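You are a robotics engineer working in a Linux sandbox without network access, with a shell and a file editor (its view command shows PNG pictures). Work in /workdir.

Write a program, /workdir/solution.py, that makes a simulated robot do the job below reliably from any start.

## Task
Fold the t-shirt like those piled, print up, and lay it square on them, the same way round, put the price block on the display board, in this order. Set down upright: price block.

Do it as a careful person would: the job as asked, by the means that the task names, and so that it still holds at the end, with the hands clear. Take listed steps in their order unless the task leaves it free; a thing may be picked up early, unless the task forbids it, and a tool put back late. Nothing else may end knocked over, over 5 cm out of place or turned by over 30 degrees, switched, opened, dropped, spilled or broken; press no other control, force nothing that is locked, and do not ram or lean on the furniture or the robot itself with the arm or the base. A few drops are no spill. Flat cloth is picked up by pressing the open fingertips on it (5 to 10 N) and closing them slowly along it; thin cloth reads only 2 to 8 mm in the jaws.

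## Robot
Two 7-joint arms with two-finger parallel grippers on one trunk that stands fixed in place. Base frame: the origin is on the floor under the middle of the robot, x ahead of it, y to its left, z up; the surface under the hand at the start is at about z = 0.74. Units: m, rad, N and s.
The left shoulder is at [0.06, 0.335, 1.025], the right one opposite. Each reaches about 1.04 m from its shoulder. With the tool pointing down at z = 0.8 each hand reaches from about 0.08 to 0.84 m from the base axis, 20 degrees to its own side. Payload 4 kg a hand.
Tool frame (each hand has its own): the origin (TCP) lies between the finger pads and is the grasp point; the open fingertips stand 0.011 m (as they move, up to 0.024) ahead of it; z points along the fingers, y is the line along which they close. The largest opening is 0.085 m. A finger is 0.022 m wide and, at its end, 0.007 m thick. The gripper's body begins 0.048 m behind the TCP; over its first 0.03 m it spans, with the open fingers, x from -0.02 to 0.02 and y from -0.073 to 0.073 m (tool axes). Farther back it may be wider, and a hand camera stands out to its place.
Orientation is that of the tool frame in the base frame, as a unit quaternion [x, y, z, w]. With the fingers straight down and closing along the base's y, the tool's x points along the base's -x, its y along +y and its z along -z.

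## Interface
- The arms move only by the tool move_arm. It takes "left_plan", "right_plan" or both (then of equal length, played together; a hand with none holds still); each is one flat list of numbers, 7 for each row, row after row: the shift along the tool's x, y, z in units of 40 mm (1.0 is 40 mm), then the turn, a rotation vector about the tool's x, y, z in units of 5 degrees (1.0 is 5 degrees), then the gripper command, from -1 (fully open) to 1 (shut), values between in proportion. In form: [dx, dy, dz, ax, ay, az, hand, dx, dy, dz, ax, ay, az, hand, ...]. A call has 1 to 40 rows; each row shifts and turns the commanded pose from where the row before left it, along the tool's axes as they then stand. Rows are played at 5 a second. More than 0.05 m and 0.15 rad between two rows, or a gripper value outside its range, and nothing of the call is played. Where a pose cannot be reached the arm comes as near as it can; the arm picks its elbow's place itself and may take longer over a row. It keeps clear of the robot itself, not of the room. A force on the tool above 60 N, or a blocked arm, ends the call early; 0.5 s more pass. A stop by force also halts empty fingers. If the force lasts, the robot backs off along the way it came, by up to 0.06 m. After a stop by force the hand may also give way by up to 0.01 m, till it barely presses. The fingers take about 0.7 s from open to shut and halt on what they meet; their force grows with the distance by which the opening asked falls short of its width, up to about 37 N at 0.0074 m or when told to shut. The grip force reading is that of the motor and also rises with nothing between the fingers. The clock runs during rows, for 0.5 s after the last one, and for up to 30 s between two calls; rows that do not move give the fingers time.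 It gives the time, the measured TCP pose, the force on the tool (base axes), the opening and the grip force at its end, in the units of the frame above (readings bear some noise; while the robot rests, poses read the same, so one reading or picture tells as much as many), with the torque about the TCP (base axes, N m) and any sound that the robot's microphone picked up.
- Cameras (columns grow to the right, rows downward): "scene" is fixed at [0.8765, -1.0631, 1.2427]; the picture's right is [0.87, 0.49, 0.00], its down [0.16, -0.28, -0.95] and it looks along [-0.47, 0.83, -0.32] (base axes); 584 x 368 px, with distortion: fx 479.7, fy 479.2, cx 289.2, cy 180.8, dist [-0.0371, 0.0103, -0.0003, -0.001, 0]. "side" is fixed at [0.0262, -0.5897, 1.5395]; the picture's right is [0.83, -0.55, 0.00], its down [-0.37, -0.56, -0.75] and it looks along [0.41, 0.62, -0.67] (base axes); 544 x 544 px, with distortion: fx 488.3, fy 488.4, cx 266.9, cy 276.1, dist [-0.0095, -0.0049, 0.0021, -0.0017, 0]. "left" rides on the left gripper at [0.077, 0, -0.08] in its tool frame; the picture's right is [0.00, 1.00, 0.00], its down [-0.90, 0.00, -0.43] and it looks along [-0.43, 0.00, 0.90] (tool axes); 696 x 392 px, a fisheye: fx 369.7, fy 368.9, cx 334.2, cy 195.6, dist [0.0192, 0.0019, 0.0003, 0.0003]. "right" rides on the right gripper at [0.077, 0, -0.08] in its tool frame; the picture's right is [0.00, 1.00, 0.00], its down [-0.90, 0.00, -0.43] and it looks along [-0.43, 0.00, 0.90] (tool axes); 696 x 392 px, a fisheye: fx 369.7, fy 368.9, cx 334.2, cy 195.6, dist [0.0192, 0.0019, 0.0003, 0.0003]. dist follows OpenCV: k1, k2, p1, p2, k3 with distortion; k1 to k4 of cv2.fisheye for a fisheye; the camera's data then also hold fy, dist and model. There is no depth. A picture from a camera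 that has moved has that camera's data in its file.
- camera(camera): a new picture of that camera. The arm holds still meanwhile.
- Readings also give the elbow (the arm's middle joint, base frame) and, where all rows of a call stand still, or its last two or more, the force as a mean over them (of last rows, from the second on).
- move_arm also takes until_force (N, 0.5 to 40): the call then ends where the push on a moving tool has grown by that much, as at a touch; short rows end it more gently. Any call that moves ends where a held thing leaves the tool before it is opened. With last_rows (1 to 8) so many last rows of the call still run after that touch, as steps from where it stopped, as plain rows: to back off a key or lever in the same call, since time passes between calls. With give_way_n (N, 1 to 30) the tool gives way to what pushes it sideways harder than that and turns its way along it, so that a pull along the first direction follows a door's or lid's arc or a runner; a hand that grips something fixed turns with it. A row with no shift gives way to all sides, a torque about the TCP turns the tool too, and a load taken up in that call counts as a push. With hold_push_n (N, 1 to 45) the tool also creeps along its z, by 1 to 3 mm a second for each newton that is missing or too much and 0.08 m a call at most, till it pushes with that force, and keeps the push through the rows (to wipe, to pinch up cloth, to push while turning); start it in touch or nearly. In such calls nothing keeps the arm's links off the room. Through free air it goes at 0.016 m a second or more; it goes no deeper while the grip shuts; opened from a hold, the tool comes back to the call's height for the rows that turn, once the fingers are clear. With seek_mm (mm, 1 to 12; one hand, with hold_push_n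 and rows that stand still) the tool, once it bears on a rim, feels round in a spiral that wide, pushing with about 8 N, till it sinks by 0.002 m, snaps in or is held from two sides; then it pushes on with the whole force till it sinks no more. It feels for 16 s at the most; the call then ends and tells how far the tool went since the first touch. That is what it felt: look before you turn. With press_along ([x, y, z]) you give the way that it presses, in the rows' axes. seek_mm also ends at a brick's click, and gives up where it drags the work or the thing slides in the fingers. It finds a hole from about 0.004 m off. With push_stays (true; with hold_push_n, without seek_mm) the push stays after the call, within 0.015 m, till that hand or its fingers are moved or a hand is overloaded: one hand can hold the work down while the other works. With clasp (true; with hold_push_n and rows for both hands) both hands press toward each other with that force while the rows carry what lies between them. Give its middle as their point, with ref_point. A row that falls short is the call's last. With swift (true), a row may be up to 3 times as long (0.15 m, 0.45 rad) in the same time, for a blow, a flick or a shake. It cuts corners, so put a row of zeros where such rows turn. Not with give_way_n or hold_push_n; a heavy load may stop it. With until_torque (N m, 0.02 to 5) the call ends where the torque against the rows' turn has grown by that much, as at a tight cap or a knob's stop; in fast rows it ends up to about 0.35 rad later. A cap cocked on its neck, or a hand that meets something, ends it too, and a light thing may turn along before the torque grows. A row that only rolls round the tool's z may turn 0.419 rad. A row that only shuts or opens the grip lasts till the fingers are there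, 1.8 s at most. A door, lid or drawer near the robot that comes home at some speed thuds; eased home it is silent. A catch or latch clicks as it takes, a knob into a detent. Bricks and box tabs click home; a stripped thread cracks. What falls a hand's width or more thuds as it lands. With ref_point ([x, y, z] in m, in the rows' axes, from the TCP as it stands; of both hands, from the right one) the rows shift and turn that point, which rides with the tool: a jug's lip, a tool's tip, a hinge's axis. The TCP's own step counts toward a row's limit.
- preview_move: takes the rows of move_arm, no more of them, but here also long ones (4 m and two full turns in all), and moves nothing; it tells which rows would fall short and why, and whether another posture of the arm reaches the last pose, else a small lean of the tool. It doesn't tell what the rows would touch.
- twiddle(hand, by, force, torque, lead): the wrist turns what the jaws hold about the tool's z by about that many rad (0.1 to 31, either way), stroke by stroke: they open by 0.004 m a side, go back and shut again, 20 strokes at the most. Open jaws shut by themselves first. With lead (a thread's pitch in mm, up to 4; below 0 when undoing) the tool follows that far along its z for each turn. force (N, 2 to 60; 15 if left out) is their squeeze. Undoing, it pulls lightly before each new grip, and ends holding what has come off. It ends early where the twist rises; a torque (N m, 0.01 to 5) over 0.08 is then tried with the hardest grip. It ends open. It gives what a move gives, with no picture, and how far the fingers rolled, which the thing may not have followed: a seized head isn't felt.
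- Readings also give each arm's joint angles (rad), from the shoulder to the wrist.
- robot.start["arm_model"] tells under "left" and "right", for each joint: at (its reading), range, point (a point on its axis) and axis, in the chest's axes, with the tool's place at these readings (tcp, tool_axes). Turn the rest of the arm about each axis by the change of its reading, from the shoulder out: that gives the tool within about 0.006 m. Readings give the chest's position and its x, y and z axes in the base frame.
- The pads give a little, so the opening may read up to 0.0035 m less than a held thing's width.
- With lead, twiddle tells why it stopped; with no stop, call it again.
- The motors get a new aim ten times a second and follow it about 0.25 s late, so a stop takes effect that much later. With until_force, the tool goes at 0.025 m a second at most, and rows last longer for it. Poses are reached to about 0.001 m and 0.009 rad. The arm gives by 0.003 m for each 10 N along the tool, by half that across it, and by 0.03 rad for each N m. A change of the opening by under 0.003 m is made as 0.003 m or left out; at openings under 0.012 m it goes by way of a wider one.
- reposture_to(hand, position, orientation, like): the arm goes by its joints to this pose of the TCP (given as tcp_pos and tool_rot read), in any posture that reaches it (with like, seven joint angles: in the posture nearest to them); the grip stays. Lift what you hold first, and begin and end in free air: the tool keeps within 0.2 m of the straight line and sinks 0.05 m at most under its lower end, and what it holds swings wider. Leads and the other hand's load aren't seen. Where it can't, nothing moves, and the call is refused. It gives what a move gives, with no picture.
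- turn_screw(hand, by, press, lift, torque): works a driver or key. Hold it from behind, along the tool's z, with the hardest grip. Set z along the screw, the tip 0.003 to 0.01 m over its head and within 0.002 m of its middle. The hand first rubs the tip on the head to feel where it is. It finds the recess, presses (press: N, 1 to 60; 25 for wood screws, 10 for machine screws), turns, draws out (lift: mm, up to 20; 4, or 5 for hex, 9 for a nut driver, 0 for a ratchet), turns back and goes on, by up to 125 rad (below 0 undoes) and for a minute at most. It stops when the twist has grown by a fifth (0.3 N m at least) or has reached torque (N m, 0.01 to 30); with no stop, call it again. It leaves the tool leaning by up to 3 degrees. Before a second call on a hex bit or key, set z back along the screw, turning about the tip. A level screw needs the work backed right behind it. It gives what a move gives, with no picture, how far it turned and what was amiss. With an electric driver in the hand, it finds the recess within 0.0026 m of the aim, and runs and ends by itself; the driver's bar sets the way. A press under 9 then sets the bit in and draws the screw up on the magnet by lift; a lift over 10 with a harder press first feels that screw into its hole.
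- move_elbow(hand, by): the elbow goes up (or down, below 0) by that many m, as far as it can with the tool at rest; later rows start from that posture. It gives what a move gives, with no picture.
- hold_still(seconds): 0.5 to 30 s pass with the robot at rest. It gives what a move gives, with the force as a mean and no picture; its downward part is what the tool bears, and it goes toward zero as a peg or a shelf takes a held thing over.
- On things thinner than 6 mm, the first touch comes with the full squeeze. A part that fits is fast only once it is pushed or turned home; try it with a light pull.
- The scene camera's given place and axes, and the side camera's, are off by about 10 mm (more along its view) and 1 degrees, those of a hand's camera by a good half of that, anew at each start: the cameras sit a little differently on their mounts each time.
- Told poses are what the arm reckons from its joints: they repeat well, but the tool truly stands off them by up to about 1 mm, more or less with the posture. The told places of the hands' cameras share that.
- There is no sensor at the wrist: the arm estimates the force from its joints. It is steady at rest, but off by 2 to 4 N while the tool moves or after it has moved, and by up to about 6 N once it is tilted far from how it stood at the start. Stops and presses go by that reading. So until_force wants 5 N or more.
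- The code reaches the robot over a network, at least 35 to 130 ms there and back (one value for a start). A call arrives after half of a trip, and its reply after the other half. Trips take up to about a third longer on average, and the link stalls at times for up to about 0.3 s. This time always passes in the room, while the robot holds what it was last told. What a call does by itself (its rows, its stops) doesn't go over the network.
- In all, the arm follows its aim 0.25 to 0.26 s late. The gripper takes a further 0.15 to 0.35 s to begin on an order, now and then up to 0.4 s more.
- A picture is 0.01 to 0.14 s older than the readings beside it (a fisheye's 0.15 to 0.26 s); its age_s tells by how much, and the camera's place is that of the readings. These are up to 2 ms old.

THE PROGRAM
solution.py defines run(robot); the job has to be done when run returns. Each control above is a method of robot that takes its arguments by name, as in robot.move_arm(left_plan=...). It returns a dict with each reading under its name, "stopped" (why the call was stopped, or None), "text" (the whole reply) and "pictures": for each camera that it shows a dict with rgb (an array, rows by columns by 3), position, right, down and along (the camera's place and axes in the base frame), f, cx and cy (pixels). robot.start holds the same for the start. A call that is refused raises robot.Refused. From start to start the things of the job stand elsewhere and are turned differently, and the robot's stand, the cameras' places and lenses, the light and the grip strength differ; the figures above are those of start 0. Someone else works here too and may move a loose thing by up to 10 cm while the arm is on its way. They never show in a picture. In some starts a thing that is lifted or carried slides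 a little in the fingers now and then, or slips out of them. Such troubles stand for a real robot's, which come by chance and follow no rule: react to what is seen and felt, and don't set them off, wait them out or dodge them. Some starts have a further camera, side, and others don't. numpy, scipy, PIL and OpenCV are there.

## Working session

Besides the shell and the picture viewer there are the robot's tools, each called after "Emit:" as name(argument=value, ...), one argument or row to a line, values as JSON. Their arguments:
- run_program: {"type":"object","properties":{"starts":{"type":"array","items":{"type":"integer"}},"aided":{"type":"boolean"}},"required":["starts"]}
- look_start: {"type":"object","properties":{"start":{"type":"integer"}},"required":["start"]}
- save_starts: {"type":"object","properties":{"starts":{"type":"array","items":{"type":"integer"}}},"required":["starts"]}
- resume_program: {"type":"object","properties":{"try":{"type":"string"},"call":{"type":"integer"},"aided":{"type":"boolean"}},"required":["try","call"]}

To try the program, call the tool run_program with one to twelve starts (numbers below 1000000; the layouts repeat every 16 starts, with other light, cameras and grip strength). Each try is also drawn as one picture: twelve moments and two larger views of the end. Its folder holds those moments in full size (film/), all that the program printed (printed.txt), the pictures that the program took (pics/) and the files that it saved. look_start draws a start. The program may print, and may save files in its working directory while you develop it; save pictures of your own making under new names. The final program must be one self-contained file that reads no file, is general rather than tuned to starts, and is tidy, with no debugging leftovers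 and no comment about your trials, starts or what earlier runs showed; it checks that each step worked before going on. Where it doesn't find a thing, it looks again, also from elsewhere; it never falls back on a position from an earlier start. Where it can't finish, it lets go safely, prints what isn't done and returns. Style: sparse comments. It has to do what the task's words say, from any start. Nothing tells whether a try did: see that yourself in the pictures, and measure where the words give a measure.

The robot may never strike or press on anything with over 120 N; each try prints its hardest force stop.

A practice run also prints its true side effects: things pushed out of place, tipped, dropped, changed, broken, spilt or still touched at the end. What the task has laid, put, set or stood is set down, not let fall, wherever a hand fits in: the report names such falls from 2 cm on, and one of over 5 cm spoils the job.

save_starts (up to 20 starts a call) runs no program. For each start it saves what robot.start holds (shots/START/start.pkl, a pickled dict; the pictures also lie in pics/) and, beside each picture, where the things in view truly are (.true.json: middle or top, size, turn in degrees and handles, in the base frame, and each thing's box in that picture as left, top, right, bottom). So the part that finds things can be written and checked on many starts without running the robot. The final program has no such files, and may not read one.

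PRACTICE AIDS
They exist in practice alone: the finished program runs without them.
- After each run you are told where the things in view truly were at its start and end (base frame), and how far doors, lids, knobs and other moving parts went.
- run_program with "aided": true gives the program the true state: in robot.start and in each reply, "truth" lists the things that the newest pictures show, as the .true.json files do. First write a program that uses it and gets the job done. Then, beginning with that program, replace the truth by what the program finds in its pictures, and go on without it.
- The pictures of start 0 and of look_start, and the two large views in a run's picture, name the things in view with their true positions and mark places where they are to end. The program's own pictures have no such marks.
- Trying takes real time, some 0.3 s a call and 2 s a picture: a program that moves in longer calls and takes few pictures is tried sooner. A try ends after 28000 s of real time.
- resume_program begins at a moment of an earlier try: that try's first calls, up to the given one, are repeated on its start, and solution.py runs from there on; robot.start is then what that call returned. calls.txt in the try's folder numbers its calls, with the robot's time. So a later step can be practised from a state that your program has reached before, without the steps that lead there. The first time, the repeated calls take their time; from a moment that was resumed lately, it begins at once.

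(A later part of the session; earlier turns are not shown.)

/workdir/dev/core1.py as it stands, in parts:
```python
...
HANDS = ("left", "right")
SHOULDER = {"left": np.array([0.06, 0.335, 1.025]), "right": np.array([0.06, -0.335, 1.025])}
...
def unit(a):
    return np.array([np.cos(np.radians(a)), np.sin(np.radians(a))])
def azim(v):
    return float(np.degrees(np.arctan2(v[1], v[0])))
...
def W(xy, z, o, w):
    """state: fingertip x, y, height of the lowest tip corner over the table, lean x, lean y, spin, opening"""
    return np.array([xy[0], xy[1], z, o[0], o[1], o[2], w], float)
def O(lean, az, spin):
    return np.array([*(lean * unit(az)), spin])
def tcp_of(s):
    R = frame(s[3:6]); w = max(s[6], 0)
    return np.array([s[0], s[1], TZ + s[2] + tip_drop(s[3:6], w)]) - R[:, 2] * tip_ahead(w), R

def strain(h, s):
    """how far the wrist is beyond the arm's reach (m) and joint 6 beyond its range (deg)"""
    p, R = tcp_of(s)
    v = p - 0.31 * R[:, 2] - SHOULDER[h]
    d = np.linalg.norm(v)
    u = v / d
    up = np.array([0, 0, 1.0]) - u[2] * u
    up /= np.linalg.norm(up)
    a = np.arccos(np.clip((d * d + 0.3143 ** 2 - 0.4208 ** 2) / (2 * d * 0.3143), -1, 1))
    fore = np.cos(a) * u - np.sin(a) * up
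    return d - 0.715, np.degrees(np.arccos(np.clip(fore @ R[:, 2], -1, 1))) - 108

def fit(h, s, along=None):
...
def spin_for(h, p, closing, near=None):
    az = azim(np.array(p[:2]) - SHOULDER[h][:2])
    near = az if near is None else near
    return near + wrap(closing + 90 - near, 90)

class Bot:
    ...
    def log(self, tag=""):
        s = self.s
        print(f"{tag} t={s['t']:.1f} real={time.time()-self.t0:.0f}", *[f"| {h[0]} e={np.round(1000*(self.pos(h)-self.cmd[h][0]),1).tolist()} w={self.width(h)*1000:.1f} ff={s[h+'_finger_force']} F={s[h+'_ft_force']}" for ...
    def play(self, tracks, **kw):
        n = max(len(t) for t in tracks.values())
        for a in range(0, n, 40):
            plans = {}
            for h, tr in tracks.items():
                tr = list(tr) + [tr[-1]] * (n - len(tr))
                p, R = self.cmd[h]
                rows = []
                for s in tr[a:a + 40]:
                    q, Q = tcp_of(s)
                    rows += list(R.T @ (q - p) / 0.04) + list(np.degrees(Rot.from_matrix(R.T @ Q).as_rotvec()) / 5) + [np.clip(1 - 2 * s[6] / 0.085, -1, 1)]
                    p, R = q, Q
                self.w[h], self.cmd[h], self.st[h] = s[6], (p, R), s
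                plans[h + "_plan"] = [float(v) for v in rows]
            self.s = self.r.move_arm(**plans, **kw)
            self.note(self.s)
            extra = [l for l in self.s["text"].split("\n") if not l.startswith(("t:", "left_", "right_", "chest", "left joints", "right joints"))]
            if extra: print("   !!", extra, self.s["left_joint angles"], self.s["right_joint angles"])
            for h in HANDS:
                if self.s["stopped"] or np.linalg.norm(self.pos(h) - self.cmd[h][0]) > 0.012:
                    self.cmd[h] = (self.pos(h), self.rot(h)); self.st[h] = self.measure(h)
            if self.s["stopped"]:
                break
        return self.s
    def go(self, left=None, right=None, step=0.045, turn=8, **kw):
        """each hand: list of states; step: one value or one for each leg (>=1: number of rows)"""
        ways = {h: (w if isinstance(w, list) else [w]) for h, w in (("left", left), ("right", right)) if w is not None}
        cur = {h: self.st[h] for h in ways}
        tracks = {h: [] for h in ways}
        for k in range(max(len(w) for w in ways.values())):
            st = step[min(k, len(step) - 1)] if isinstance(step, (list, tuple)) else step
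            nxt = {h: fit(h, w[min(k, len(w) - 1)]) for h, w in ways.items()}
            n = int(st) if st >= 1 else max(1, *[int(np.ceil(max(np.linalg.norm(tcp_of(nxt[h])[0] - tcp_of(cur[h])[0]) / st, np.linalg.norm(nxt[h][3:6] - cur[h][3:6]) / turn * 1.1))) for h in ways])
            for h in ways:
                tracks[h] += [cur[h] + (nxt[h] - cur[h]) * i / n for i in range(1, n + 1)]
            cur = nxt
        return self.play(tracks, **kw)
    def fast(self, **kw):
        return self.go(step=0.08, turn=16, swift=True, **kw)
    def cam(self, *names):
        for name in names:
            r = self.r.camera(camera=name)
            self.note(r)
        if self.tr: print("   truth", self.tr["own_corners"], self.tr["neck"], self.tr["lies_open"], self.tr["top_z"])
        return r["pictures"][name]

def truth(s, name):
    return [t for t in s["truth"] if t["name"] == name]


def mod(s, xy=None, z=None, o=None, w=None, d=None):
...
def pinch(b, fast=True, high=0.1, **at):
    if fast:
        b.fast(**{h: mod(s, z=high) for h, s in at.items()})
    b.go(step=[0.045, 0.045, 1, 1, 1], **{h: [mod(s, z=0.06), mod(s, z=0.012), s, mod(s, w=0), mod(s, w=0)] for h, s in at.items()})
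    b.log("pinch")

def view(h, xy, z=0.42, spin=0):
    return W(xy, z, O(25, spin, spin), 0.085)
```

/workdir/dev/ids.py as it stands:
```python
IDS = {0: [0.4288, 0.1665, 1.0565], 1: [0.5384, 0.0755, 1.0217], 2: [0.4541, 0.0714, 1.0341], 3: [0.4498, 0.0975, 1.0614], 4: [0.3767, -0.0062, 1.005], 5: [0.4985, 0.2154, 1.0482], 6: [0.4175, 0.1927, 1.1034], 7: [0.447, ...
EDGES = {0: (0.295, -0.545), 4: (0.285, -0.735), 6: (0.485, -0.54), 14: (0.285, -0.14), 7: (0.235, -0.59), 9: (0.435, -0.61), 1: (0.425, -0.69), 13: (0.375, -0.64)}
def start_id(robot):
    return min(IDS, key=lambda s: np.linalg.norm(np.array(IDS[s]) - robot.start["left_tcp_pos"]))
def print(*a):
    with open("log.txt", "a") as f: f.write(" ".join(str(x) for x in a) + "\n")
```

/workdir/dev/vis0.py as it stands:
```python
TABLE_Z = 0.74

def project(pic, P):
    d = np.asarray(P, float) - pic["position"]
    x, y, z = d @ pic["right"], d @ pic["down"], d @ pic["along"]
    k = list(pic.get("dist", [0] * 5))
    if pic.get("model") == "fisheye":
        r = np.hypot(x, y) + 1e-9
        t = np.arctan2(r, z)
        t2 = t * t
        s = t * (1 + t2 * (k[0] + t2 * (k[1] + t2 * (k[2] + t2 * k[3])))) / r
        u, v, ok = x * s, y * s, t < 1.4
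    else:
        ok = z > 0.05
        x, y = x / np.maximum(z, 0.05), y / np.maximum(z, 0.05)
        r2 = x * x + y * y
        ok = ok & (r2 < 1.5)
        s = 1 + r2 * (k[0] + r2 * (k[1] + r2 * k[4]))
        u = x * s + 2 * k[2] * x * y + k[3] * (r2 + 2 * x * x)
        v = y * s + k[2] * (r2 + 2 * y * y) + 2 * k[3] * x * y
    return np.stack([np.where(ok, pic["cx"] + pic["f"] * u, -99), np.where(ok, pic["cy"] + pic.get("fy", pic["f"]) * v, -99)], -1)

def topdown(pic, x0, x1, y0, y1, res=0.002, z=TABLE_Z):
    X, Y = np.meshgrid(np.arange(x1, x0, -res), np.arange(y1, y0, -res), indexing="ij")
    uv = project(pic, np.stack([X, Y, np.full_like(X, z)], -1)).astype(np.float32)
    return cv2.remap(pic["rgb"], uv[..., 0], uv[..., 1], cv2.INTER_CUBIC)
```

View /tmp/m1.jpg

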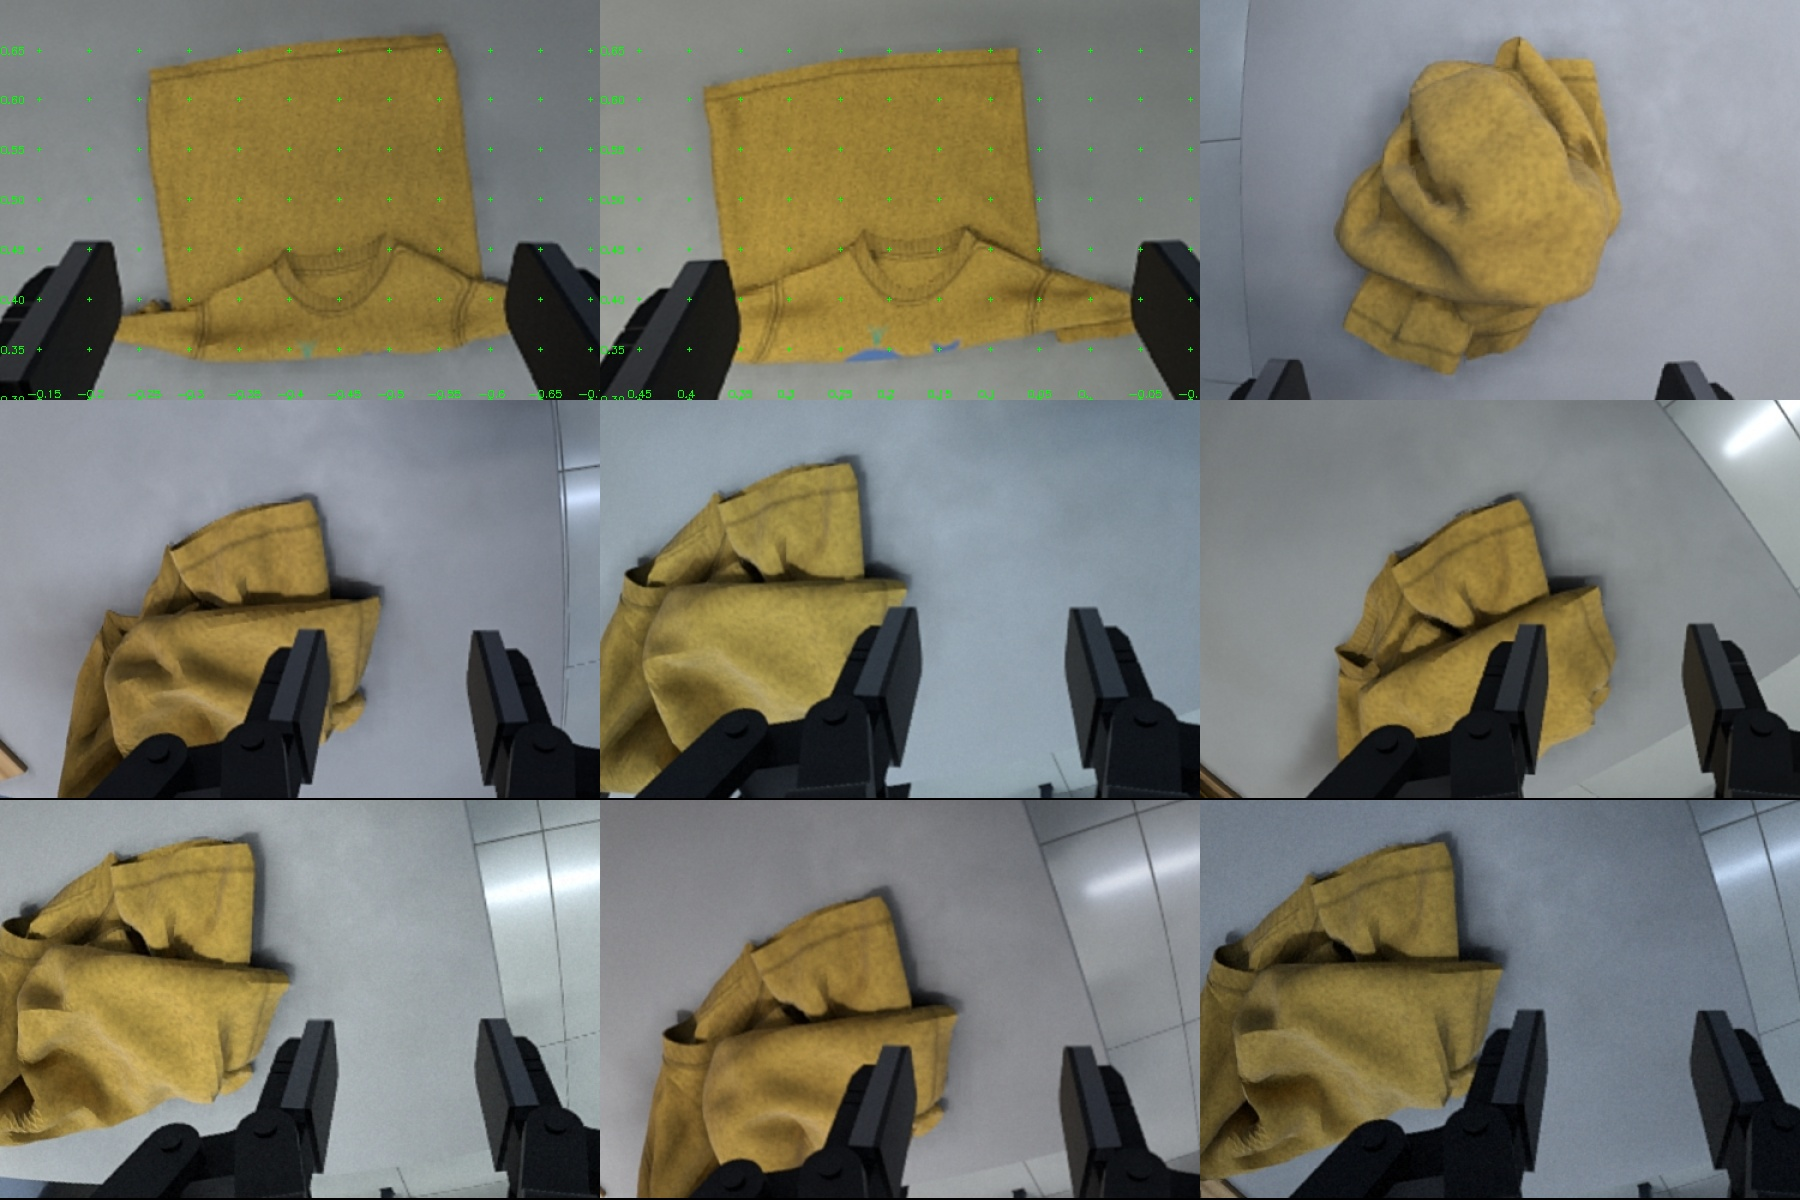

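```bash
cd /workdir; python3 - <<'E'
s=open('dev/core1.py').read()
s=s.replace("return d - 0.715,","return d - 0.705,")
old=s[s.index("            for h in ways:\n                tracks[h] +="):s.index("            cur = nxt")]
new='''            while True:
                leg = {h: [cur[h]] + [fit(h, cur[h] + (nxt[h] - cur[h]) * i / n) for i in range(1, n + 1)] for h in ways}
                lim = 2.9 if kw.get("swift") else 0.98
                ps = [[tcp_of(s) for s in l] for l in leg.values()]
                if all(np.linalg.norm(p[0] - q[0]) < 0.05 * lim and Rot.from_matrix(p[1].T @ q[1]).magnitude() < 0.15 * lim for l in ps for p, q in zip(l, l[1:])) or n > 60: break
                n += 1
            for h in ways:
                tracks[h] += leg[h][1:]
'''
s=s.replace(old,new).replace('"right joints"))]','"right joints", "stops so far"))]')
s=s.replace('''F={s[h+'_ft_force']}"''','''F={s[h+'_ft_force']} el={s[h+'_elbow'][2]:.2f} o={np.round(self.st[h][3:6]).astype(int).tolist()}"''')
open('dev/core1.py','w').write(s)
E
cat > dev/v1.py <<'E'
def outline(pic, box, z=0.745, res=0.002):
    t = topdown(pic, *box, res, z).astype(np.float32)
    f = pic["rgb"].reshape(-1, 3).astype(np.float32)
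    grey = f[(f.min(1) > 0.72 * f.max(1)) & (f.max(1) > 70)]
    t = cv2.GaussianBlur(t / np.median(grey, 0), (0, 0), 0.7)
    y = 1 - t[..., 2] / (np.minimum(t[..., 0], 1.25 * t[..., 1]) + 0.02)
    m = ((y > 0.42) & (t[..., 0] > 0.15)).astype(np.uint8)
    m = cv2.morphologyEx(m, cv2.MORPH_OPEN, np.ones((3, 3)))
    c = max(cv2.findContours(m, cv2.RETR_EXTERNAL, cv2.CHAIN_APPROX_NONE)[0], key=cv2.contourArea)[:, 0]
    return np.stack([box[1] - c[:, 1] * res, box[3] - c[:, 0] * res], 1)

def extreme(C, d):
    s = C @ d
    return C[s > s.max() - 0.002].mean(0)

def arc(s, q, top, o_end, n=6, z_end=0.015):
    out = []
    for i in range(1, n + 1):
        f = (1 - np.cos(np.pi * i / n)) / 2 * 0.5 + 0.5 * i / n
        out.append(W(s[:2] + f * (q - s[:2]), top * np.sin(np.pi * i / n) + z_end * i / n, s[3:6] + (np.array(o_end) - s[3:6]) * i / n, 0))
    return out

def let_go(b, away, w=0.02, far=0.04):
    b.go(step=[1, 1, 0.025, 0.045], **{h: [mod(b.st[h], w=w), mod(b.st[h], w=w), mod(b.st[h], w=w, d=[*(far * a), 0.002]), mod(b.st[h], w=w, d=[*((far + 0.02) * a), 0.07])] for h, a in away.items()})

def first_lay(b, xh, yc):
    oc = np.array(b.tr["own_corners"])[:, :2]
    az = azim(oc[3] - SHOULDER["left"][:2]); sL = fit("left", W(oc[3], 0, O(15, az, az), 0.04))
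    az = azim(oc[2] - SHOULDER["right"][:2]); sR = fit("right", W(oc[2], 0, O(0, az, az), 0.04))
    b.fast(left=[mod(sL, z=0.22, d=[0, 0.1]), mod(sL, z=0.12)], right=mod(sR, z=0.22, d=[0, -0.12]))
    pinch(b, fast=False, left=sL)
    b.go(left=[mod(sL, z=0.08, w=0, d=[0, 0.03]), mod(sL, z=0.12, w=0, d=[0, 0.15])], right=[mod(sR, z=0.2, d=[0, -0.08]), mod(sR, z=0.15)])
    b.cam("right")
    oc = np.array(b.tr["own_corners"])[:, :2]
    pinch(b, fast=False, right=mod(sR, xy=oc[2]))
    def pair(x, z, half, lean=0, inw=20, w=0):
        return W([x, yc + half], z, [lean, -inw, -60], w), W([x, yc - half], z, [lean, inw, 60], w)
    both(b, [[mod(b.st[h], z=0.17) for h in HANDS], pair(xh - 0.15, 0.37, 0.2), pair(xh + 0.02, 0.36, 0.215), pair(xh + 0.0, 0.27, 0.218), pair(xh - 0.17, 0.1, 0.218), pair(xh - 0.28, 0.015, 0.215, inw=35)]); b.log("laid")
    let_go(b, {"left": np.array([0, 1.0]), "right": np.array([0, -1.0])}, 0.03, 0.03)

def both(b, ps, **kw):
    b.go(left=[p[0] for p in ps], right=[p[1] for p in ps], **kw)
E
cat > dev/e5.py <<'E'
def run(robot):
    b = Bot(robot)
    key = start_id(robot)
    xe, ye = {**EDGES, 5: (0.33, -0.47), 15: (0.28, -0.53), 8: (0.35, -0.6), 11: (0.37, -0.55), 10: (0.37, -0.56), 2: (0.38, -0.62)}[key % 16]
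    yc = float(np.clip(0, ye + 0.28, ye + 0.38))
    x0 = max(xe - 0.01, 0.34)
    box = (x0 - 0.08, x0 + 0.56, yc - 0.3, yc + 0.28)
    un, g, tw = {0: ("S1", 1, 0.06), 16: ("S2", 2, 0.06), 14: ("S3", 3, 0.06), 7: ("N1", 1, 0.08), 4: ("N2", 2, 0.08), 1: ("S1", 2, 0.045),
                 17: ("S2", 3, 0.045), 13: ("S3", 1, 0.08), 9: ("S4", 2, 0.06), 6: ("S4", 1, 0.06), 15: ("S1", 3, 0.08), 8: ("N1", 3, 0.045)}[key]
    pile = truth(robot.start, "display board")[0]
    first_lay(b, x0 + 0.47, yc)
    def overview(dx=0.2, z=0.42):
        b.fast(left=W([x0 + 0.15, yc + 0.36], 0.2, [0, -10, 0], 0.04), right=view("right", [x0 + dx, yc], z))
        return outline(b.cam("right"), box)
    def axes():
        oc = np.array(b.tr["own_corners"])[:, :2]
        m = (oc[0] + oc[1]) / 2; n = np.array(b.tr["neck"])[:2]
        v = (m - n) / np.linalg.norm(m - n)
        return n, np.array([-v[1], v[0]]), v
    def grasp(h, p, closing, lean, w=0.035, z=0.0, near=None):
        return fit(h, W(p, z, [*lean, spin_for(h, p, closing, near)], w), closing + 90)
    C = overview(0.24, 0.36)
    n = np.array(b.tr["neck"])[:2]; v = unit(6); u = unit(96)
    SG = (("left", 1), ("right", -1))
    if un[0] == "S":
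        lat, inset, closing, z, w = {"S1": (0.172, 0.006, 20, 0.0, 0.03), "S2": (0.11, 0.008, 22, 0.005, 0.035), "S3": (0.11, 0.016, -68, 0.002, 0.03), "S4": (0.13, 0.02, 22, 0.002, 0.025)}[un]
        ss = {h: grasp(h, n + sg * lat * u + v * (0.012 - (lat - 0.055) * 0.42 - inset), 6 + sg * closing, -sg * 15 * u, w, z, -sg * 60) for h, sg in SG}
        pinch(b, **ss)
        drop = (lat - 0.055) * 0.42
        def pair(x, z, lean): return [W([x, yc + sg * lat], z, [lean, -sg * 15, ss[h][5]], 0) for h, sg in SG]
        both(b, [[mod(ss[h], z=0.05, w=0, d=[-0.03]) for h in HANDS], pair(x0 + 0.24, 0.2, 10)])
        b.cam("scene")
        both(b, [pair(x0 + 0.12, 0.08, 30), pair(x0 + drop, 0.006, 45)])
        let_go(b, {h: -v for h in HANDS})
    else:
        p = n - v * (0.006 if un == "N1" else 0.05)
        s = grasp("right", p, 6 if un == "N1" else 96, [0, 0], 0.03, 0.003, 45)
        pinch(b, right=s)
        b.go(right=[mod(s, z=0.05, w=0, d=[-0.02]), W([x0 + 0.2, yc], 0.15, [10, 0, s[5]], 0)])
        b.cam("scene")
        b.go(right=[W([x0 + 0.08, yc], 0.08, [30, 0, s[5]], 0), W([x0 + 0.01, yc], 0.006, [45, 0, s[5]], 0)])
        let_go(b, {"right": -v})
    C = overview()
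    n, u, v = axes()
    HALF = 0.09
    for h, sg in SG[::-1]:
        tip = extreme(C[(C - n) @ v < 0.27], sg * u)
        a = azim(v)
        if g == 1: s = grasp(h, tip - sg * u * 0.012, a + 90, -sg * u * 10)
        if g == 2: s = grasp(h, tip - sg * u * 0.016, a, -sg * u * 25, 0.04, near=-sg * 60)
        if g == 3: s = grasp(h, extreme(C[(C - n) @ v < 0.27][(C[(C - n) @ v < 0.27] - n) @ u * sg > 0.17], unit(a + sg * 55)) - unit(a + sg * 55) * 0.008, a + sg * 60, -sg * u * 10) if ((C - n) @ u * sg).max() > 0.175 else grasp(h, tip - sg * u * 0.012, a + 90, -sg * u * 10)
        if h == "left": b.fast(right=W([x0 + 0.15, yc - 0.3], 0.2, [0, 0, 0], 0.04), left=mod(s, z=0.1))
        pinch(b, **{h: s})
        r = sg * (s[:2] - n) @ u - HALF
        b.go(**{h: arc(s, s[:2] - 2 * r * sg * u, 0.6 * r, [0, sg * 45, s[5]], z_end=0.018)}); b.log("folded")
        b.cam("scene")
        let_go(b, {h: -sg * u}, far=0.05)
        C = overview()
    b.cam("scene")
    def corner(sg): return extreme(C, v + sg * u)
    ss = {h: grasp(h, corner(sg) - v * 0.018 - sg * u * 0.012, azim(u), -sg * u * 12, 0.04) for h, sg in SG}
    pinch(b, **ss)
    b.go(**{h: arc(ss[h], n + v * 0.035 + sg * u * min(0.08, abs((ss[h][:2] - n) @ u)), 0.13, [50, -sg * 12, ss[h][5]], 8, 0.022) for h, sg in SG}); b.log("half")
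    let_go(b, {h: -v for h in HANDS})
    C = overview(0.1, 0.3)
    b.cam("scene")
    p = n + v * (((C - n) @ v)[abs((C - n) @ u) < 0.03].max() + 0.008 - tw / 2)
    s = grasp("left", p, azim(v), -10 * v, tw, 0.0, near=-60)
    b.fast(right=W([x0 + 0.15, yc - 0.3], 0.2, [0, 0, 0], 0.04), left=mod(s, z=0.1))
    pinch(b, fast=False, left=s)
    pv = unit(pile["yaw"] + 90); pc = np.array(pile["top"][:2]) + pv * 0.164
    sp = s[5] + azim(pv) - azim(v)
    def at(d, z, lean): return W(pc + pv * d, z, [*(lean * pv), sp], 0)
    b.go(left=[mod(s, z=0.1, w=0, d=-0.03 * v), mod(s, z=0.22, w=0, d=-0.12 * v), mod(s, z=0.31, w=0, d=-0.1 * v), at(0.12, 0.31, 0)]); b.log("carry")
    b.cam("scene")
    b.go(left=[at(0.115, 0.265, 0), at(0.04, 0.19, 20), at(-0.05, 0.11, 45), at(-0.095, 0.058, 65)], step=0.03); b.log("placed")
    let_go(b, {"left": -pv}, 0.035)
    b.fast(left=view("left", pc - [0.02, 0], 0.3))
    b.cam("left", "scene"); b.log("end")
E
cat dev/core1.py dev/vis0.py dev/ids.py dev/v1.py dev/e5.py > solution.py
```

```text
(no output)
```

Emit:
run_program(
  starts=[0,16,14,7,4,1,17,13,9,6,15,8],
  aided=true,
)

```text
start 0: the program ran to its end; ended at 103 s after 49 calls; force stops 0; side effects: none; picture: runs/006_start0/film.png
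truly, at the start (base frame, m): yellow t-shirt middle [0.53, -0.367, 0.772], its own corners (two of the hem, then the upper outer ends) [[0.456, -0.396, 0.741], [0.523, -0.366, 0.741], [0.608, -0.445, 0.741], [0.454, -0.311, 0.741]], the middle of its top edge [0.617, -0.363, 0.745], 20% lying open; price block middle [0.403, 0.467, 0.758], turned -84.0 degrees; display board top [0.376, 0.209, 0.752], turned -74.0 degrees; folded yellow t-shirt middle [0.534, 0.253, 0.783], turned -73.0 degrees; folded yellow t-shirt middle [0.536, 0.256, 0.762], turned -74.0 degrees; display board middle [0.501, 0.245, 0.746], turned -74.0 degrees
truly, at the end (base frame, m): yellow t-shirt middle [0.595, 0.219, 0.798], its own corners (two of the hem, then the upper outer ends) [[0.511, 0.223, 0.795], [0.542, 0.191, 0.796], [0.678, 0.097, 0.746], [0.603, 0.173, 0.811]], the middle of its top edge [0.665, 0.163, 0.754], 28% lying open; price block middle [0.403, 0.467, 0.758], turned -84.0 degrees; display board top [0.376, 0.209, 0.752], turned -74.0 degrees; folded yellow t-shirt middle [0.534, 0.253, 0.783], turned -73.0 degrees; folded yellow t-shirt middle [0.536, 0.256, 0.762], turned -74.0 degrees; display board middle [0.501, 0.245, 0.746], turned -74.0 degrees

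start 16: the program crashed; ended at 34 s after 14 calls; force stops 0; side effects: kids tee is still touched; picture: runs/006_start16/film.png
truly, at the start (base frame, m): yellow t-shirt middle [0.53, -0.367, 0.772], its own corners (two of the hem, then the upper outer ends) [[0.456, -0.396, 0.741], [0.523, -0.366, 0.741], [0.608, -0.445, 0.741], [0.454, -0.311, 0.741]], the middle of its top edge [0.617, -0.363, 0.745], 20% lying open; price block middle [0.403, 0.467, 0.758], turned -84.0 degrees; display board top [0.376, 0.209, 0.752], turned -74.0 degrees; folded yellow t-shirt middle [0.534, 0.253, 0.783], turned -73.0 degrees; folded yellow t-shirt middle [0.536, 0.256, 0.762], turned -74.0 degrees; display board middle [0.501, 0.245, 0.746], turned -74.0 degrees
truly, at the end (base frame, m): yellow t-shirt middle [0.612, -0.103, 0.801], its own corners (two of the hem, then the upper outer ends) [[0.748, 0.041, 0.741], [0.75, -0.252, 0.743], [0.56, -0.277, 0.741], [0.625, -0.019, 0.839]], the middle of its top edge [0.626, -0.101, 0.871], 47% lying open; price block middle [0.403, 0.467, 0.758], turned -84.0 degrees; display board top [0.376, 0.209, 0.752], turned -74.0 degrees; folded yellow t-shirt middle [0.534, 0.253, 0.783], turned -73.0 degrees; folded yellow t-shirt middle [0.536, 0.256, 0.762], turned -74.0 degrees; display board middle [0.501, 0.245, 0.746], turned -74.0 degrees
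Traceback (most recent call last):
  File "solution.py", line 278, in run
    both(b, [pair(x0 + 0.12, 0.08, 30), pair(x0 + drop, 0.006, 45)])
    ~~~~^^^^^^^^^^^^^^^^^^^^^^^^^^^^^^^^^^^^^^^^^^^^^^^^^^^^^^^^^^^^
  File "solution.py", line 245, in both
    b.go(left=[p[0] for p in ps], right=[p[1] for p in ps], **kw)
    ~~~~^^^^^^^^^^^^^^^^^^^^^^^^^^^^^^^^^^^^^^^^^^^^^^^^^^^^^^^^^
  File "solution.py", line 141, in go
    return self.play(tracks, **kw)
           ~~~~~~~~~^^^^^^^^^^^^^^
  File "solution.py", line 113, in play
    self.s = self.r.move_arm(**plans, **kw)
             ~~~~~~~~~~~~~~~^^^^^^^^^^^^^^^
Refused: row 34 steps farther than a row can; nothing moved

start 14: the program crashed; ended at 34 s after 14 calls; force stops 0; side effects: kids tee is still touched; picture: runs/006_start14/film.png
truly, at the start (base frame, m): yellow t-shirt middle [0.518, 0.024, 0.772], its own corners (two of the hem, then the upper outer ends) [[0.447, -0.013, 0.741], [0.51, 0.024, 0.741], [0.603, -0.046, 0.741], [0.436, 0.071, 0.741]], the middle of its top edge [0.604, 0.037, 0.745], 20% lying open; price block middle [0.414, 0.911, 0.758], turned -81.0 degrees; display board top [0.381, 0.712, 0.752], turned -105.0 degrees; folded yellow t-shirt middle [0.539, 0.667, 0.783], turned -105.0 degrees; folded yellow t-shirt middle [0.542, 0.669, 0.762], turned -106.0 degrees; display board middle [0.507, 0.678, 0.746], turned -105.0 degrees
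truly, at the end (base frame, m): yellow t-shirt middle [0.594, 0.094, 0.798], its own corners (two of the hem, then the upper outer ends) [[0.771, 0.221, 0.749], [0.609, -0.025, 0.749], [0.598, 0.016, 0.799], [0.517, 0.24, 0.764]], the middle of its top edge [0.604, 0.079, 0.838], 38% lying open; price block middle [0.414, 0.911, 0.758], turned -81.0 degrees; display board top [0.381, 0.712, 0.752], turned -105.0 degrees; folded yellow t-shirt middle [0.539, 0.667, 0.783], turned -105.0 degrees
Traceback (most recent call last):
  File "solution.py", line 278, in run
    both(b, [pair(x0 + 0.12, 0.08, 30), pair(x0 + drop, 0.006, 45)])
    ~~~~^^^^^^^^^^^^^^^^^^^^^^^^^^^^^^^^^^^^^^^^^^^^^^^^^^^^^^^^^^^^
  File "solution.py", line 245, in both
    b.go(left=[p[0] for p in ps], right=[p[1] for p in ps], **kw)
    ~~~~^^^^^^^^^^^^^^^^^^^^^^^^^^^^^^^^^^^^^^^^^^^^^^^^^^^^^^^^^
  File "solution.py", line 141, in go
    return self.play(tracks, **kw)
           ~~~~~~~~~^^^^^^^^^^^^^^
  File "solution.py", line 113, in play
    self.s = self.r.move_arm(**plans, **kw)
             ~~~~~~~~~~~~~~~^^^^^^^^^^^^^^^
Refused: row 31 steps farther than a row can; nothing moved

start 7: the program crashed; ended at 74 s after 36 calls; force stops 0; side effects: kids tee is still touched; picture: runs/006_start7/film.png
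truly, at the start (base frame, m): yellow t-shirt middle [0.389, -0.446, 0.772], its own corners (two of the hem, then the upper outer ends) [[0.313, -0.467, 0.741], [0.382, -0.444, 0.741], [0.458, -0.532, 0.741], [0.32, -0.382, 0.741]], the middle of its top edge [0.476, -0.451, 0.745], 21% lying open; price block middle [0.358, 0.454, 0.758], turned -83.0 degrees; display board top [0.311, 0.197, 0.752], turned -93.0 degrees; folded yellow t-shirt middle [0.474, 0.187, 0.783], turned -92.0 degrees; folded yellow t-shirt middle [0.477, 0.19, 0.762], turned -94.0 degrees; display board middle [0.441, 0.191, 0.746], turned -93.0 degrees
truly, at the end (base frame, m): yellow t-shirt middle [0.488, -0.272, 0.758], its own corners (two of the hem, then the upper outer ends) [[0.623, -0.181, 0.752], [0.552, -0.357, 0.744], [0.537, -0.324, 0.765], [0.511, -0.166, 0.761]], the middle of its top edge [0.371, -0.275, 0.745], 27% lying open; price block middle [0.358, 0.454, 0.758], turned -83.0 degrees; display board top [0.311, 0.197, 0.752], turned -93.0 degrees; folded yellow t-shirt middle [0.474, 0.187, 0.783], turned -92.0 degrees; folded yellow t-shirt middle [0.477, 0.19, 0.762], turned -94.0 degrees; display board middle [0.441, 0.191, 0.746], turned -93.0 degrees
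Traceback (most recent call last):
  File "solution.py", line 308, in run
    b.go(**{h: arc(ss[h], n + v * 0.035 + sg * u * min(0.08, abs((ss[h][:2] - n) @ u)), 0.13, [50, -sg * 12, ss[h][5]], 8, 0.022) for h, sg in SG}); b.log("half")
    ~~~~^^^^^^^^^^^^^^^^^^^^^^^^^^^^^^^^^^^^^^^^^^^^^^^^^^^^^^^^^^^^^^^^^^^^^^^^^^^^^^^^^^^^^^^^^^^^^^^^^^^^^^^^^^^^^^^^^^^^^^^^^^^^^^^^^^^^^^^^^^^
  File "solution.py", line 141, in go
    return self.play(tracks, **kw)
           ~~~~~~~~~^^^^^^^^^^^^^^
  File "solution.py", line 113, in play
    self.s = self.r.move_arm(**plans, **kw)
             ~~~~~~~~~~~~~~~^^^^^^^^^^^^^^^
Refused: row 18 steps farther than a row can; nothing moved

start 4: the program crashed; ended at 37 s after 14 calls; force stops 0; side effects: kids tee is still touched; picture: runs/006_start4/film.png
truly, at the start (base frame, m): yellow t-shirt middle [0.443, -0.579, 0.772], its own corners (two of the hem, then the upper outer ends) [[0.364, -0.569, 0.741], [0.437, -0.575, 0.741], [0.473, -0.685, 0.741], [0.403, -0.493, 0.741]], the middle of its top edge [0.521, -0.617, 0.745], 21% lying open; price block middle [0.411, 0.31, 0.758], turned -92.0 degrees; display board top [0.377, 0.084, 0.752], turned -88.0 degrees; folded yellow t-shirt middle [0.54, 0.087, 0.783], turned -88.0 degrees; display board middle [0.507, 0.088, 0.746], turned -88.0 degrees; folded yellow t-shirt middle [0.543, 0.09, 0.762], turned -89.0 degrees
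truly, at the end (base frame, m): yellow t-shirt middle [0.597, -0.351, 0.775], its own corners (two of the hem, then the upper outer ends) [[0.774, -0.207, 0.749], [0.753, -0.512, 0.742], [0.571, -0.493, 0.754], [0.506, -0.19, 0.754]], the middle of its top edge [0.58, -0.329, 0.87], 53% lying open; price block middle [0.411, 0.31, 0.758], turned -92.0 degrees; display board top [0.377, 0.084, 0.752], turned -88.0 degrees; folded yellow t-shirt middle [0.54, 0.087, 0.783], turned -88.0 degrees; folded yellow t-shirt middle [0.543, 0.09, 0.762], turned -89.0 degrees; display board middle [0.507, 0.088, 0.746], turned -88.0 degrees
Traceback (most recent call last):
  File "solution.py", line 286, in run
    b.go(right=[W([x0 + 0.08, yc], 0.08, [30, 0, s[5]], 0), W([x0 + 0.01, yc], 0.006, [45, 0, s[5]], 0)])
    ~~~~^^^^^^^^^^^^^^^^^^^^^^^^^^^^^^^^^^^^^^^^^^^^^^^^^^^^^^^^^^^^^^^^^^^^^^^^^^^^^^^^^^^^^^^^^^^^^^^^^
  File "solution.py", line 141, in go
    return self.play(tracks, **kw)
           ~~~~~~~~~^^^^^^^^^^^^^^
  File "solution.py", line 113, in play
    self.s = self.r.move_arm(**plans, **kw)
             ~~~~~~~~~~~~~~~^^^^^^^^^^^^^^^
Refused: row 29 steps farther than a row can; nothing moved

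start 1: the program ran to its end; ended at 97 s after 49 calls; force stops 0; side effects: none; picture: runs/006_start1/film.png
truly, at the start (base frame, m): yellow t-shirt middle [0.639, -0.446, 0.772], its own corners (two of the hem, then the upper outer ends) [[0.561, -0.434, 0.741], [0.633, -0.441, 0.741], [0.666, -0.553, 0.741], [0.602, -0.359, 0.741]], the middle of its top edge [0.716, -0.487, 0.745], 21% lying open; price block middle [0.585, 0.312, 0.758], turned -87.0 degrees; display board top [0.515, 0.114, 0.752], turned -88.0 degrees; folded yellow t-shirt middle [0.679, 0.118, 0.783], turned -87.0 degrees; display board middle [0.645, 0.119, 0.746], turned -88.0 degrees; folded yellow t-shirt middle [0.681, 0.121, 0.762], turned -89.0 degrees
truly, at the end (base frame, m): yellow t-shirt middle [0.592, -0.222, 0.755], its own corners (two of the hem, then the upper outer ends) [[0.614, -0.177, 0.784], [0.643, -0.315, 0.801], [0.533, -0.237, 0.778], [0.455, -0.089, 0.749]], the middle of its top edge [0.599, -0.243, 0.759], 35% lying open; price block middle [0.585, 0.312, 0.758], turned -87.0 degrees; display board top [0.515, 0.114, 0.752], turned -88.0 degrees; folded yellow t-shirt middle [0.679, 0.118, 0.783], turned -87.0 degrees; folded yellow t-shirt middle [0.681, 0.121, 0.762], turned -89.0 degrees; display board middle [0.645, 0.119, 0.746], turned -88.0 degrees

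start 17: the program ran to its end; ended at 107 s after 49 calls; force stops 0; side effects: none; picture: runs/006_start17/film.png
truly, at the start (base frame, m): yellow t-shirt middle [0.639, -0.446, 0.772], its own corners (two of the hem, then the upper outer ends) [[0.561, -0.434, 0.741], [0.633, -0.441, 0.741], [0.666, -0.553, 0.741], [0.602, -0.359, 0.741]], the middle of its top edge [0.716, -0.487, 0.745], 21% lying open; price block middle [0.585, 0.312, 0.758], turned -87.0 degrees; display board top [0.515, 0.114, 0.752], turned -88.0 degrees; folded yellow t-shirt middle [0.679, 0.118, 0.783], turned -87.0 degrees; display board middle [0.645, 0.119, 0.746], turned -88.0 degrees; folded yellow t-shirt middle [0.681, 0.121, 0.762], turned -89.0 degrees
truly, at the end (base frame, m): yellow t-shirt middle [0.62, -0.276, 0.752], its own corners (two of the hem, then the upper outer ends) [[0.732, -0.16, 0.75], [0.822, -0.368, 0.743], [0.622, -0.444, 0.756], [0.556, -0.231, 0.762]], the middle of its top edge [0.49, -0.293, 0.749], 51% lying open; price block middle [0.585, 0.312, 0.758], turned -87.0 degrees; display board top [0.515, 0.114, 0.752], turned -88.0 degrees; folded yellow t-shirt middle [0.677, 0.118, 0.783], turned -87.0 degrees; folded yellow t-shirt middle [0.68, 0.121, 0.762], turned -89.0 degrees; display board middle [0.645, 0.119, 0.746], turned -88.0 degrees

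start 13: the program ran to its end; ended at 115 s after 49 calls; force stops 0; side effects: none; picture: runs/006_start13/film.png
truly, at the start (base frame, m): yellow t-shirt middle [0.645, -0.473, 0.772], its own corners (two of the hem, then the upper outer ends) [[0.57, -0.448, 0.741], [0.64, -0.467, 0.741], [0.655, -0.583, 0.741], [0.623, -0.381, 0.741]], the middle of its top edge [0.715, -0.525, 0.745], 20% lying open; price block middle [0.534, 0.4, 0.758], turned -64.0 degrees; display board top [0.452, 0.15, 0.752], turned -85.0 degrees; folded yellow t-shirt middle [0.615, 0.161, 0.783], turned -84.0 degrees; folded yellow t-shirt middle [0.618, 0.165, 0.762], turned -86.0 degrees; display board middle [0.582, 0.161, 0.746], turned -85.0 degrees
truly, at the end (base frame, m): yellow t-shirt middle [0.644, -0.313, 0.752], its own corners (two of the hem, then the upper outer ends) [[0.836, -0.181, 0.75], [0.831, -0.425, 0.742], [0.526, -0.329, 0.781], [0.617, -0.395, 0.772]], the middle of its top edge [0.634, -0.304, 0.746], 47% lying open; price block middle [0.534, 0.4, 0.758], turned -64.0 degrees; display board top [0.451, 0.15, 0.752], turned -85.0 degrees; folded yellow t-shirt middle [0.613, 0.164, 0.783], turned -85.0 degrees; folded yellow t-shirt middle [0.616, 0.166, 0.762], turned -86.0 degrees; display board middle [0.581, 0.161, 0.746], turned -85.0 degrees

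start 9: the program ran to its end; ended at 112 s after 49 calls; force stops 0; side effects: none; picture: runs/006_start9/film.png
truly, at the start (base frame, m): yellow t-shirt middle [0.601, -0.461, 0.772], its own corners (two of the hem, then the upper outer ends) [[0.522, -0.471, 0.741], [0.594, -0.458, 0.741], [0.656, -0.556, 0.741], [0.541, -0.388, 0.741]], the middle of its top edge [0.686, -0.479, 0.745], 20% lying open; price block middle [0.585, 0.46, 0.758], turned -72.0 degrees; display board top [0.532, 0.229, 0.752], turned -103.0 degrees; folded yellow t-shirt middle [0.691, 0.191, 0.783], turned -102.0 degrees; display board middle [0.659, 0.2, 0.746], turned -103.0 degrees; folded yellow t-shirt middle [0.694, 0.193, 0.762], turned -103.0 degrees
truly, at the end (base frame, m): yellow t-shirt middle [0.735, 0.187, 0.802], its own corners (two of the hem, then the upper outer ends) [[0.711, 0.261, 0.801], [0.689, 0.149, 0.815], [0.895, 0.141, 0.741], [0.778, 0.107, 0.798]], the middle of its top edge [0.779, 0.082, 0.78], 30% lying open; price block middle [0.585, 0.46, 0.758], turned -72.0 degrees; display board top [0.532, 0.229, 0.752], turned -103.0 degrees; folded yellow t-shirt middle [0.691, 0.191, 0.783], turned -102.0 degrees; folded yellow t-shirt middle [0.694, 0.193, 0.762], turned -103.0 degrees; display board middle [0.659, 0.2, 0.746], turned -103.0 degrees

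start 6: the program ran to its end; ended at 111 s after 49 calls; force stops 0; side effects: none; picture: runs/006_start6/film.png
truly, at the start (base frame, m): yellow t-shirt middle [0.707, -0.388, 0.772], its own corners (two of the hem, then the upper outer ends) [[0.63, -0.367, 0.741], [0.701, -0.383, 0.741], [0.722, -0.497, 0.741], [0.679, -0.298, 0.741]], the middle of its top edge [0.779, -0.436, 0.745], 20% lying open; price block middle [0.599, 0.504, 0.758], turned -114.0 degrees; display board top [0.57, 0.258, 0.752], turned -95.0 degrees
truly, at the end (base frame, m): yellow t-shirt middle [0.791, 0.15, 0.792], its own corners (two of the hem, then the upper outer ends) [[0.7, 0.288, 0.795], [0.802, 0.204, 0.809], [0.893, 0.014, 0.756], [0.756, 0.113, 0.767]], the middle of its top edge [0.837, 0.043, 0.743], 30% lying open; price block middle [0.599, 0.504, 0.758], turned -114.0 degrees; display board top [0.574, 0.239, 0.752], turned -100.0 degrees; folded yellow t-shirt middle [0.733, 0.211, 0.783], turned -99.0 degrees; folded yellow t-shirt middle [0.737, 0.213, 0.762], turned -100.0 degrees; display board middle [0.702, 0.217, 0.746], turned -100.0 degrees

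start 15: the program crashed; ended at 95 s after 45 calls; force stops 0; side effects: kids tee is still touched; picture: runs/006_start15/film.png
truly, at the start (base frame, m): yellow t-shirt middle [0.459, -0.403, 0.772], its own corners (two of the hem, then the upper outer ends) [[0.382, -0.422, 0.741], [0.452, -0.401, 0.741], [0.526, -0.491, 0.741], [0.391, -0.337, 0.741]], the middle of its top edge [0.546, -0.411, 0.745], 21% lying open; price block middle [0.43, 0.504, 0.758], turned -69.0 degrees; display board top [0.366, 0.309, 0.752], turned -93.0 degrees; folded yellow t-shirt middle [0.529, 0.298, 0.783], turned -93.0 degrees; folded yellow t-shirt middle [0.532, 0.301, 0.762], turned -94.0 degrees; display board middle [0.495, 0.302, 0.746], turned -93.0 degrees
truly, at the end (base frame, m): yellow t-shirt middle [0.644, 0.256, 0.874], its own corners (two of the hem, then the upper outer ends) [[0.579, 0.315, 0.95], [0.652, 0.243, 1.028], [0.634, 0.158, 0.76], [0.518, 0.199, 0.781]], the middle of its top edge [0.674, 0.23, 0.769], 18% lying open; price block middle [0.43, 0.504, 0.758], turned -69.0 degrees; display board top [0.366, 0.309, 0.752], turned -93.0 degrees; folded yellow t-shirt middle [0.529, 0.298, 0.783], turned -93.0 degrees; folded yellow t-shirt middle [0.532, 0.301, 0.762], turned -94.0 degrees; display board middle [0.495, 0.302, 0.746], turned -93.0 degrees
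Traceback (most recent call last):
  File "solution.py", line 321, in run
    b.go(left=[at(0.115, 0.265, 0), at(0.04, 0.19, 20), at(-0.05, 0.11, 45), at(-0.095, 0.058, 65)], step=0.03); b.log("placed")
    ~~~~^^^^^^^^^^^^^^^^^^^^^^^^^^^^^^^^^^^^^^^^^^^^^^^^^^^^^^^^^^^^^^^^^^^^^^^^^^^^^^^^^^^^^^^^^^^^^^^^^^^^^^^
  File "solution.py", line 141, in go
    return self.play(tracks, **kw)
           ~~~~~~~~~^^^^^^^^^^^^^^
  File "solution.py", line 113, in play
    self.s = self.r.move_arm(**plans, **kw)
             ~~~~~~~~~~~~~~~^^^^^^^^^^^^^^^
Refused: row 29 steps farther than a row can; nothing moved

start 8: the program crashed; ended at 74 s after 36 calls; force stops 0; side effects: kids tee is still touched; picture: runs/006_start8/film.png
truly, at the start (base frame, m): yellow t-shirt middle [0.563, -0.428, 0.772], its own corners (two of the hem, then the upper outer ends) [[0.484, -0.43, 0.741], [0.557, -0.425, 0.741], [0.609, -0.529, 0.741], [0.511, -0.35, 0.741]], the middle of its top edge [0.647, -0.454, 0.745], 20% lying open; price block middle [0.456, 0.411, 0.758], turned -96.0 degrees; display board top [0.423, 0.177, 0.752], turned -83.0 degrees; folded yellow t-shirt middle [0.585, 0.196, 0.783], turned -82.0 degrees; display board middle [0.552, 0.194, 0.746], turned -83.0 degrees; folded yellow t-shirt middle [0.587, 0.2, 0.762], turned -83.0 degrees
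truly, at the end (base frame, m): yellow t-shirt middle [0.476, -0.283, 0.763], its own corners (two of the hem, then the upper outer ends) [[0.614, -0.232, 0.752], [0.598, -0.297, 0.742], [0.572, -0.375, 0.759], [0.474, -0.307, 0.774]], the middle of its top edge [0.394, -0.336, 0.792], 22% lying open; price block middle [0.456, 0.411, 0.758], turned -96.0 degrees; display board top [0.423, 0.177, 0.752], turned -83.0 degrees; folded yellow t-shirt middle [0.585, 0.196, 0.783], turned -82.0 degrees; display board middle [0.552, 0.194, 0.746], turned -83.0 degrees; folded yellow t-shirt middle [0.587, 0.2, 0.762], turned -83.0 degrees
Traceback (most recent call last):
  File "solution.py", line 308, in run
    b.go(**{h: arc(ss[h], n + v * 0.035 + sg * u * min(0.08, abs((ss[h][:2] - n) @ u)), 0.13, [50, -sg * 12, ss[h][5]], 8, 0.022) for h, sg in SG}); b.log("half")
    ~~~~^^^^^^^^^^^^^^^^^^^^^^^^^^^^^^^^^^^^^^^^^^^^^^^^^^^^^^^^^^^^^^^^^^^^^^^^^^^^^^^^^^^^^^^^^^^^^^^^^^^^^^^^^^^^^^^^^^^^^^^^^^^^^^^^^^^^^^^^^^^
  File "solution.py", line 141, in go
    return self.play(tracks, **kw)
           ~~~~~~~~~^^^^^^^^^^^^^^
  File "solution.py", line 113, in play
    self.s = self.r.move_arm(**plans, **kw)
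             ~~~~~~~~~~~~~~~^^^^^^^^^^^^^^^
Refused: row 22 steps farther than a row can; nothing moved
```

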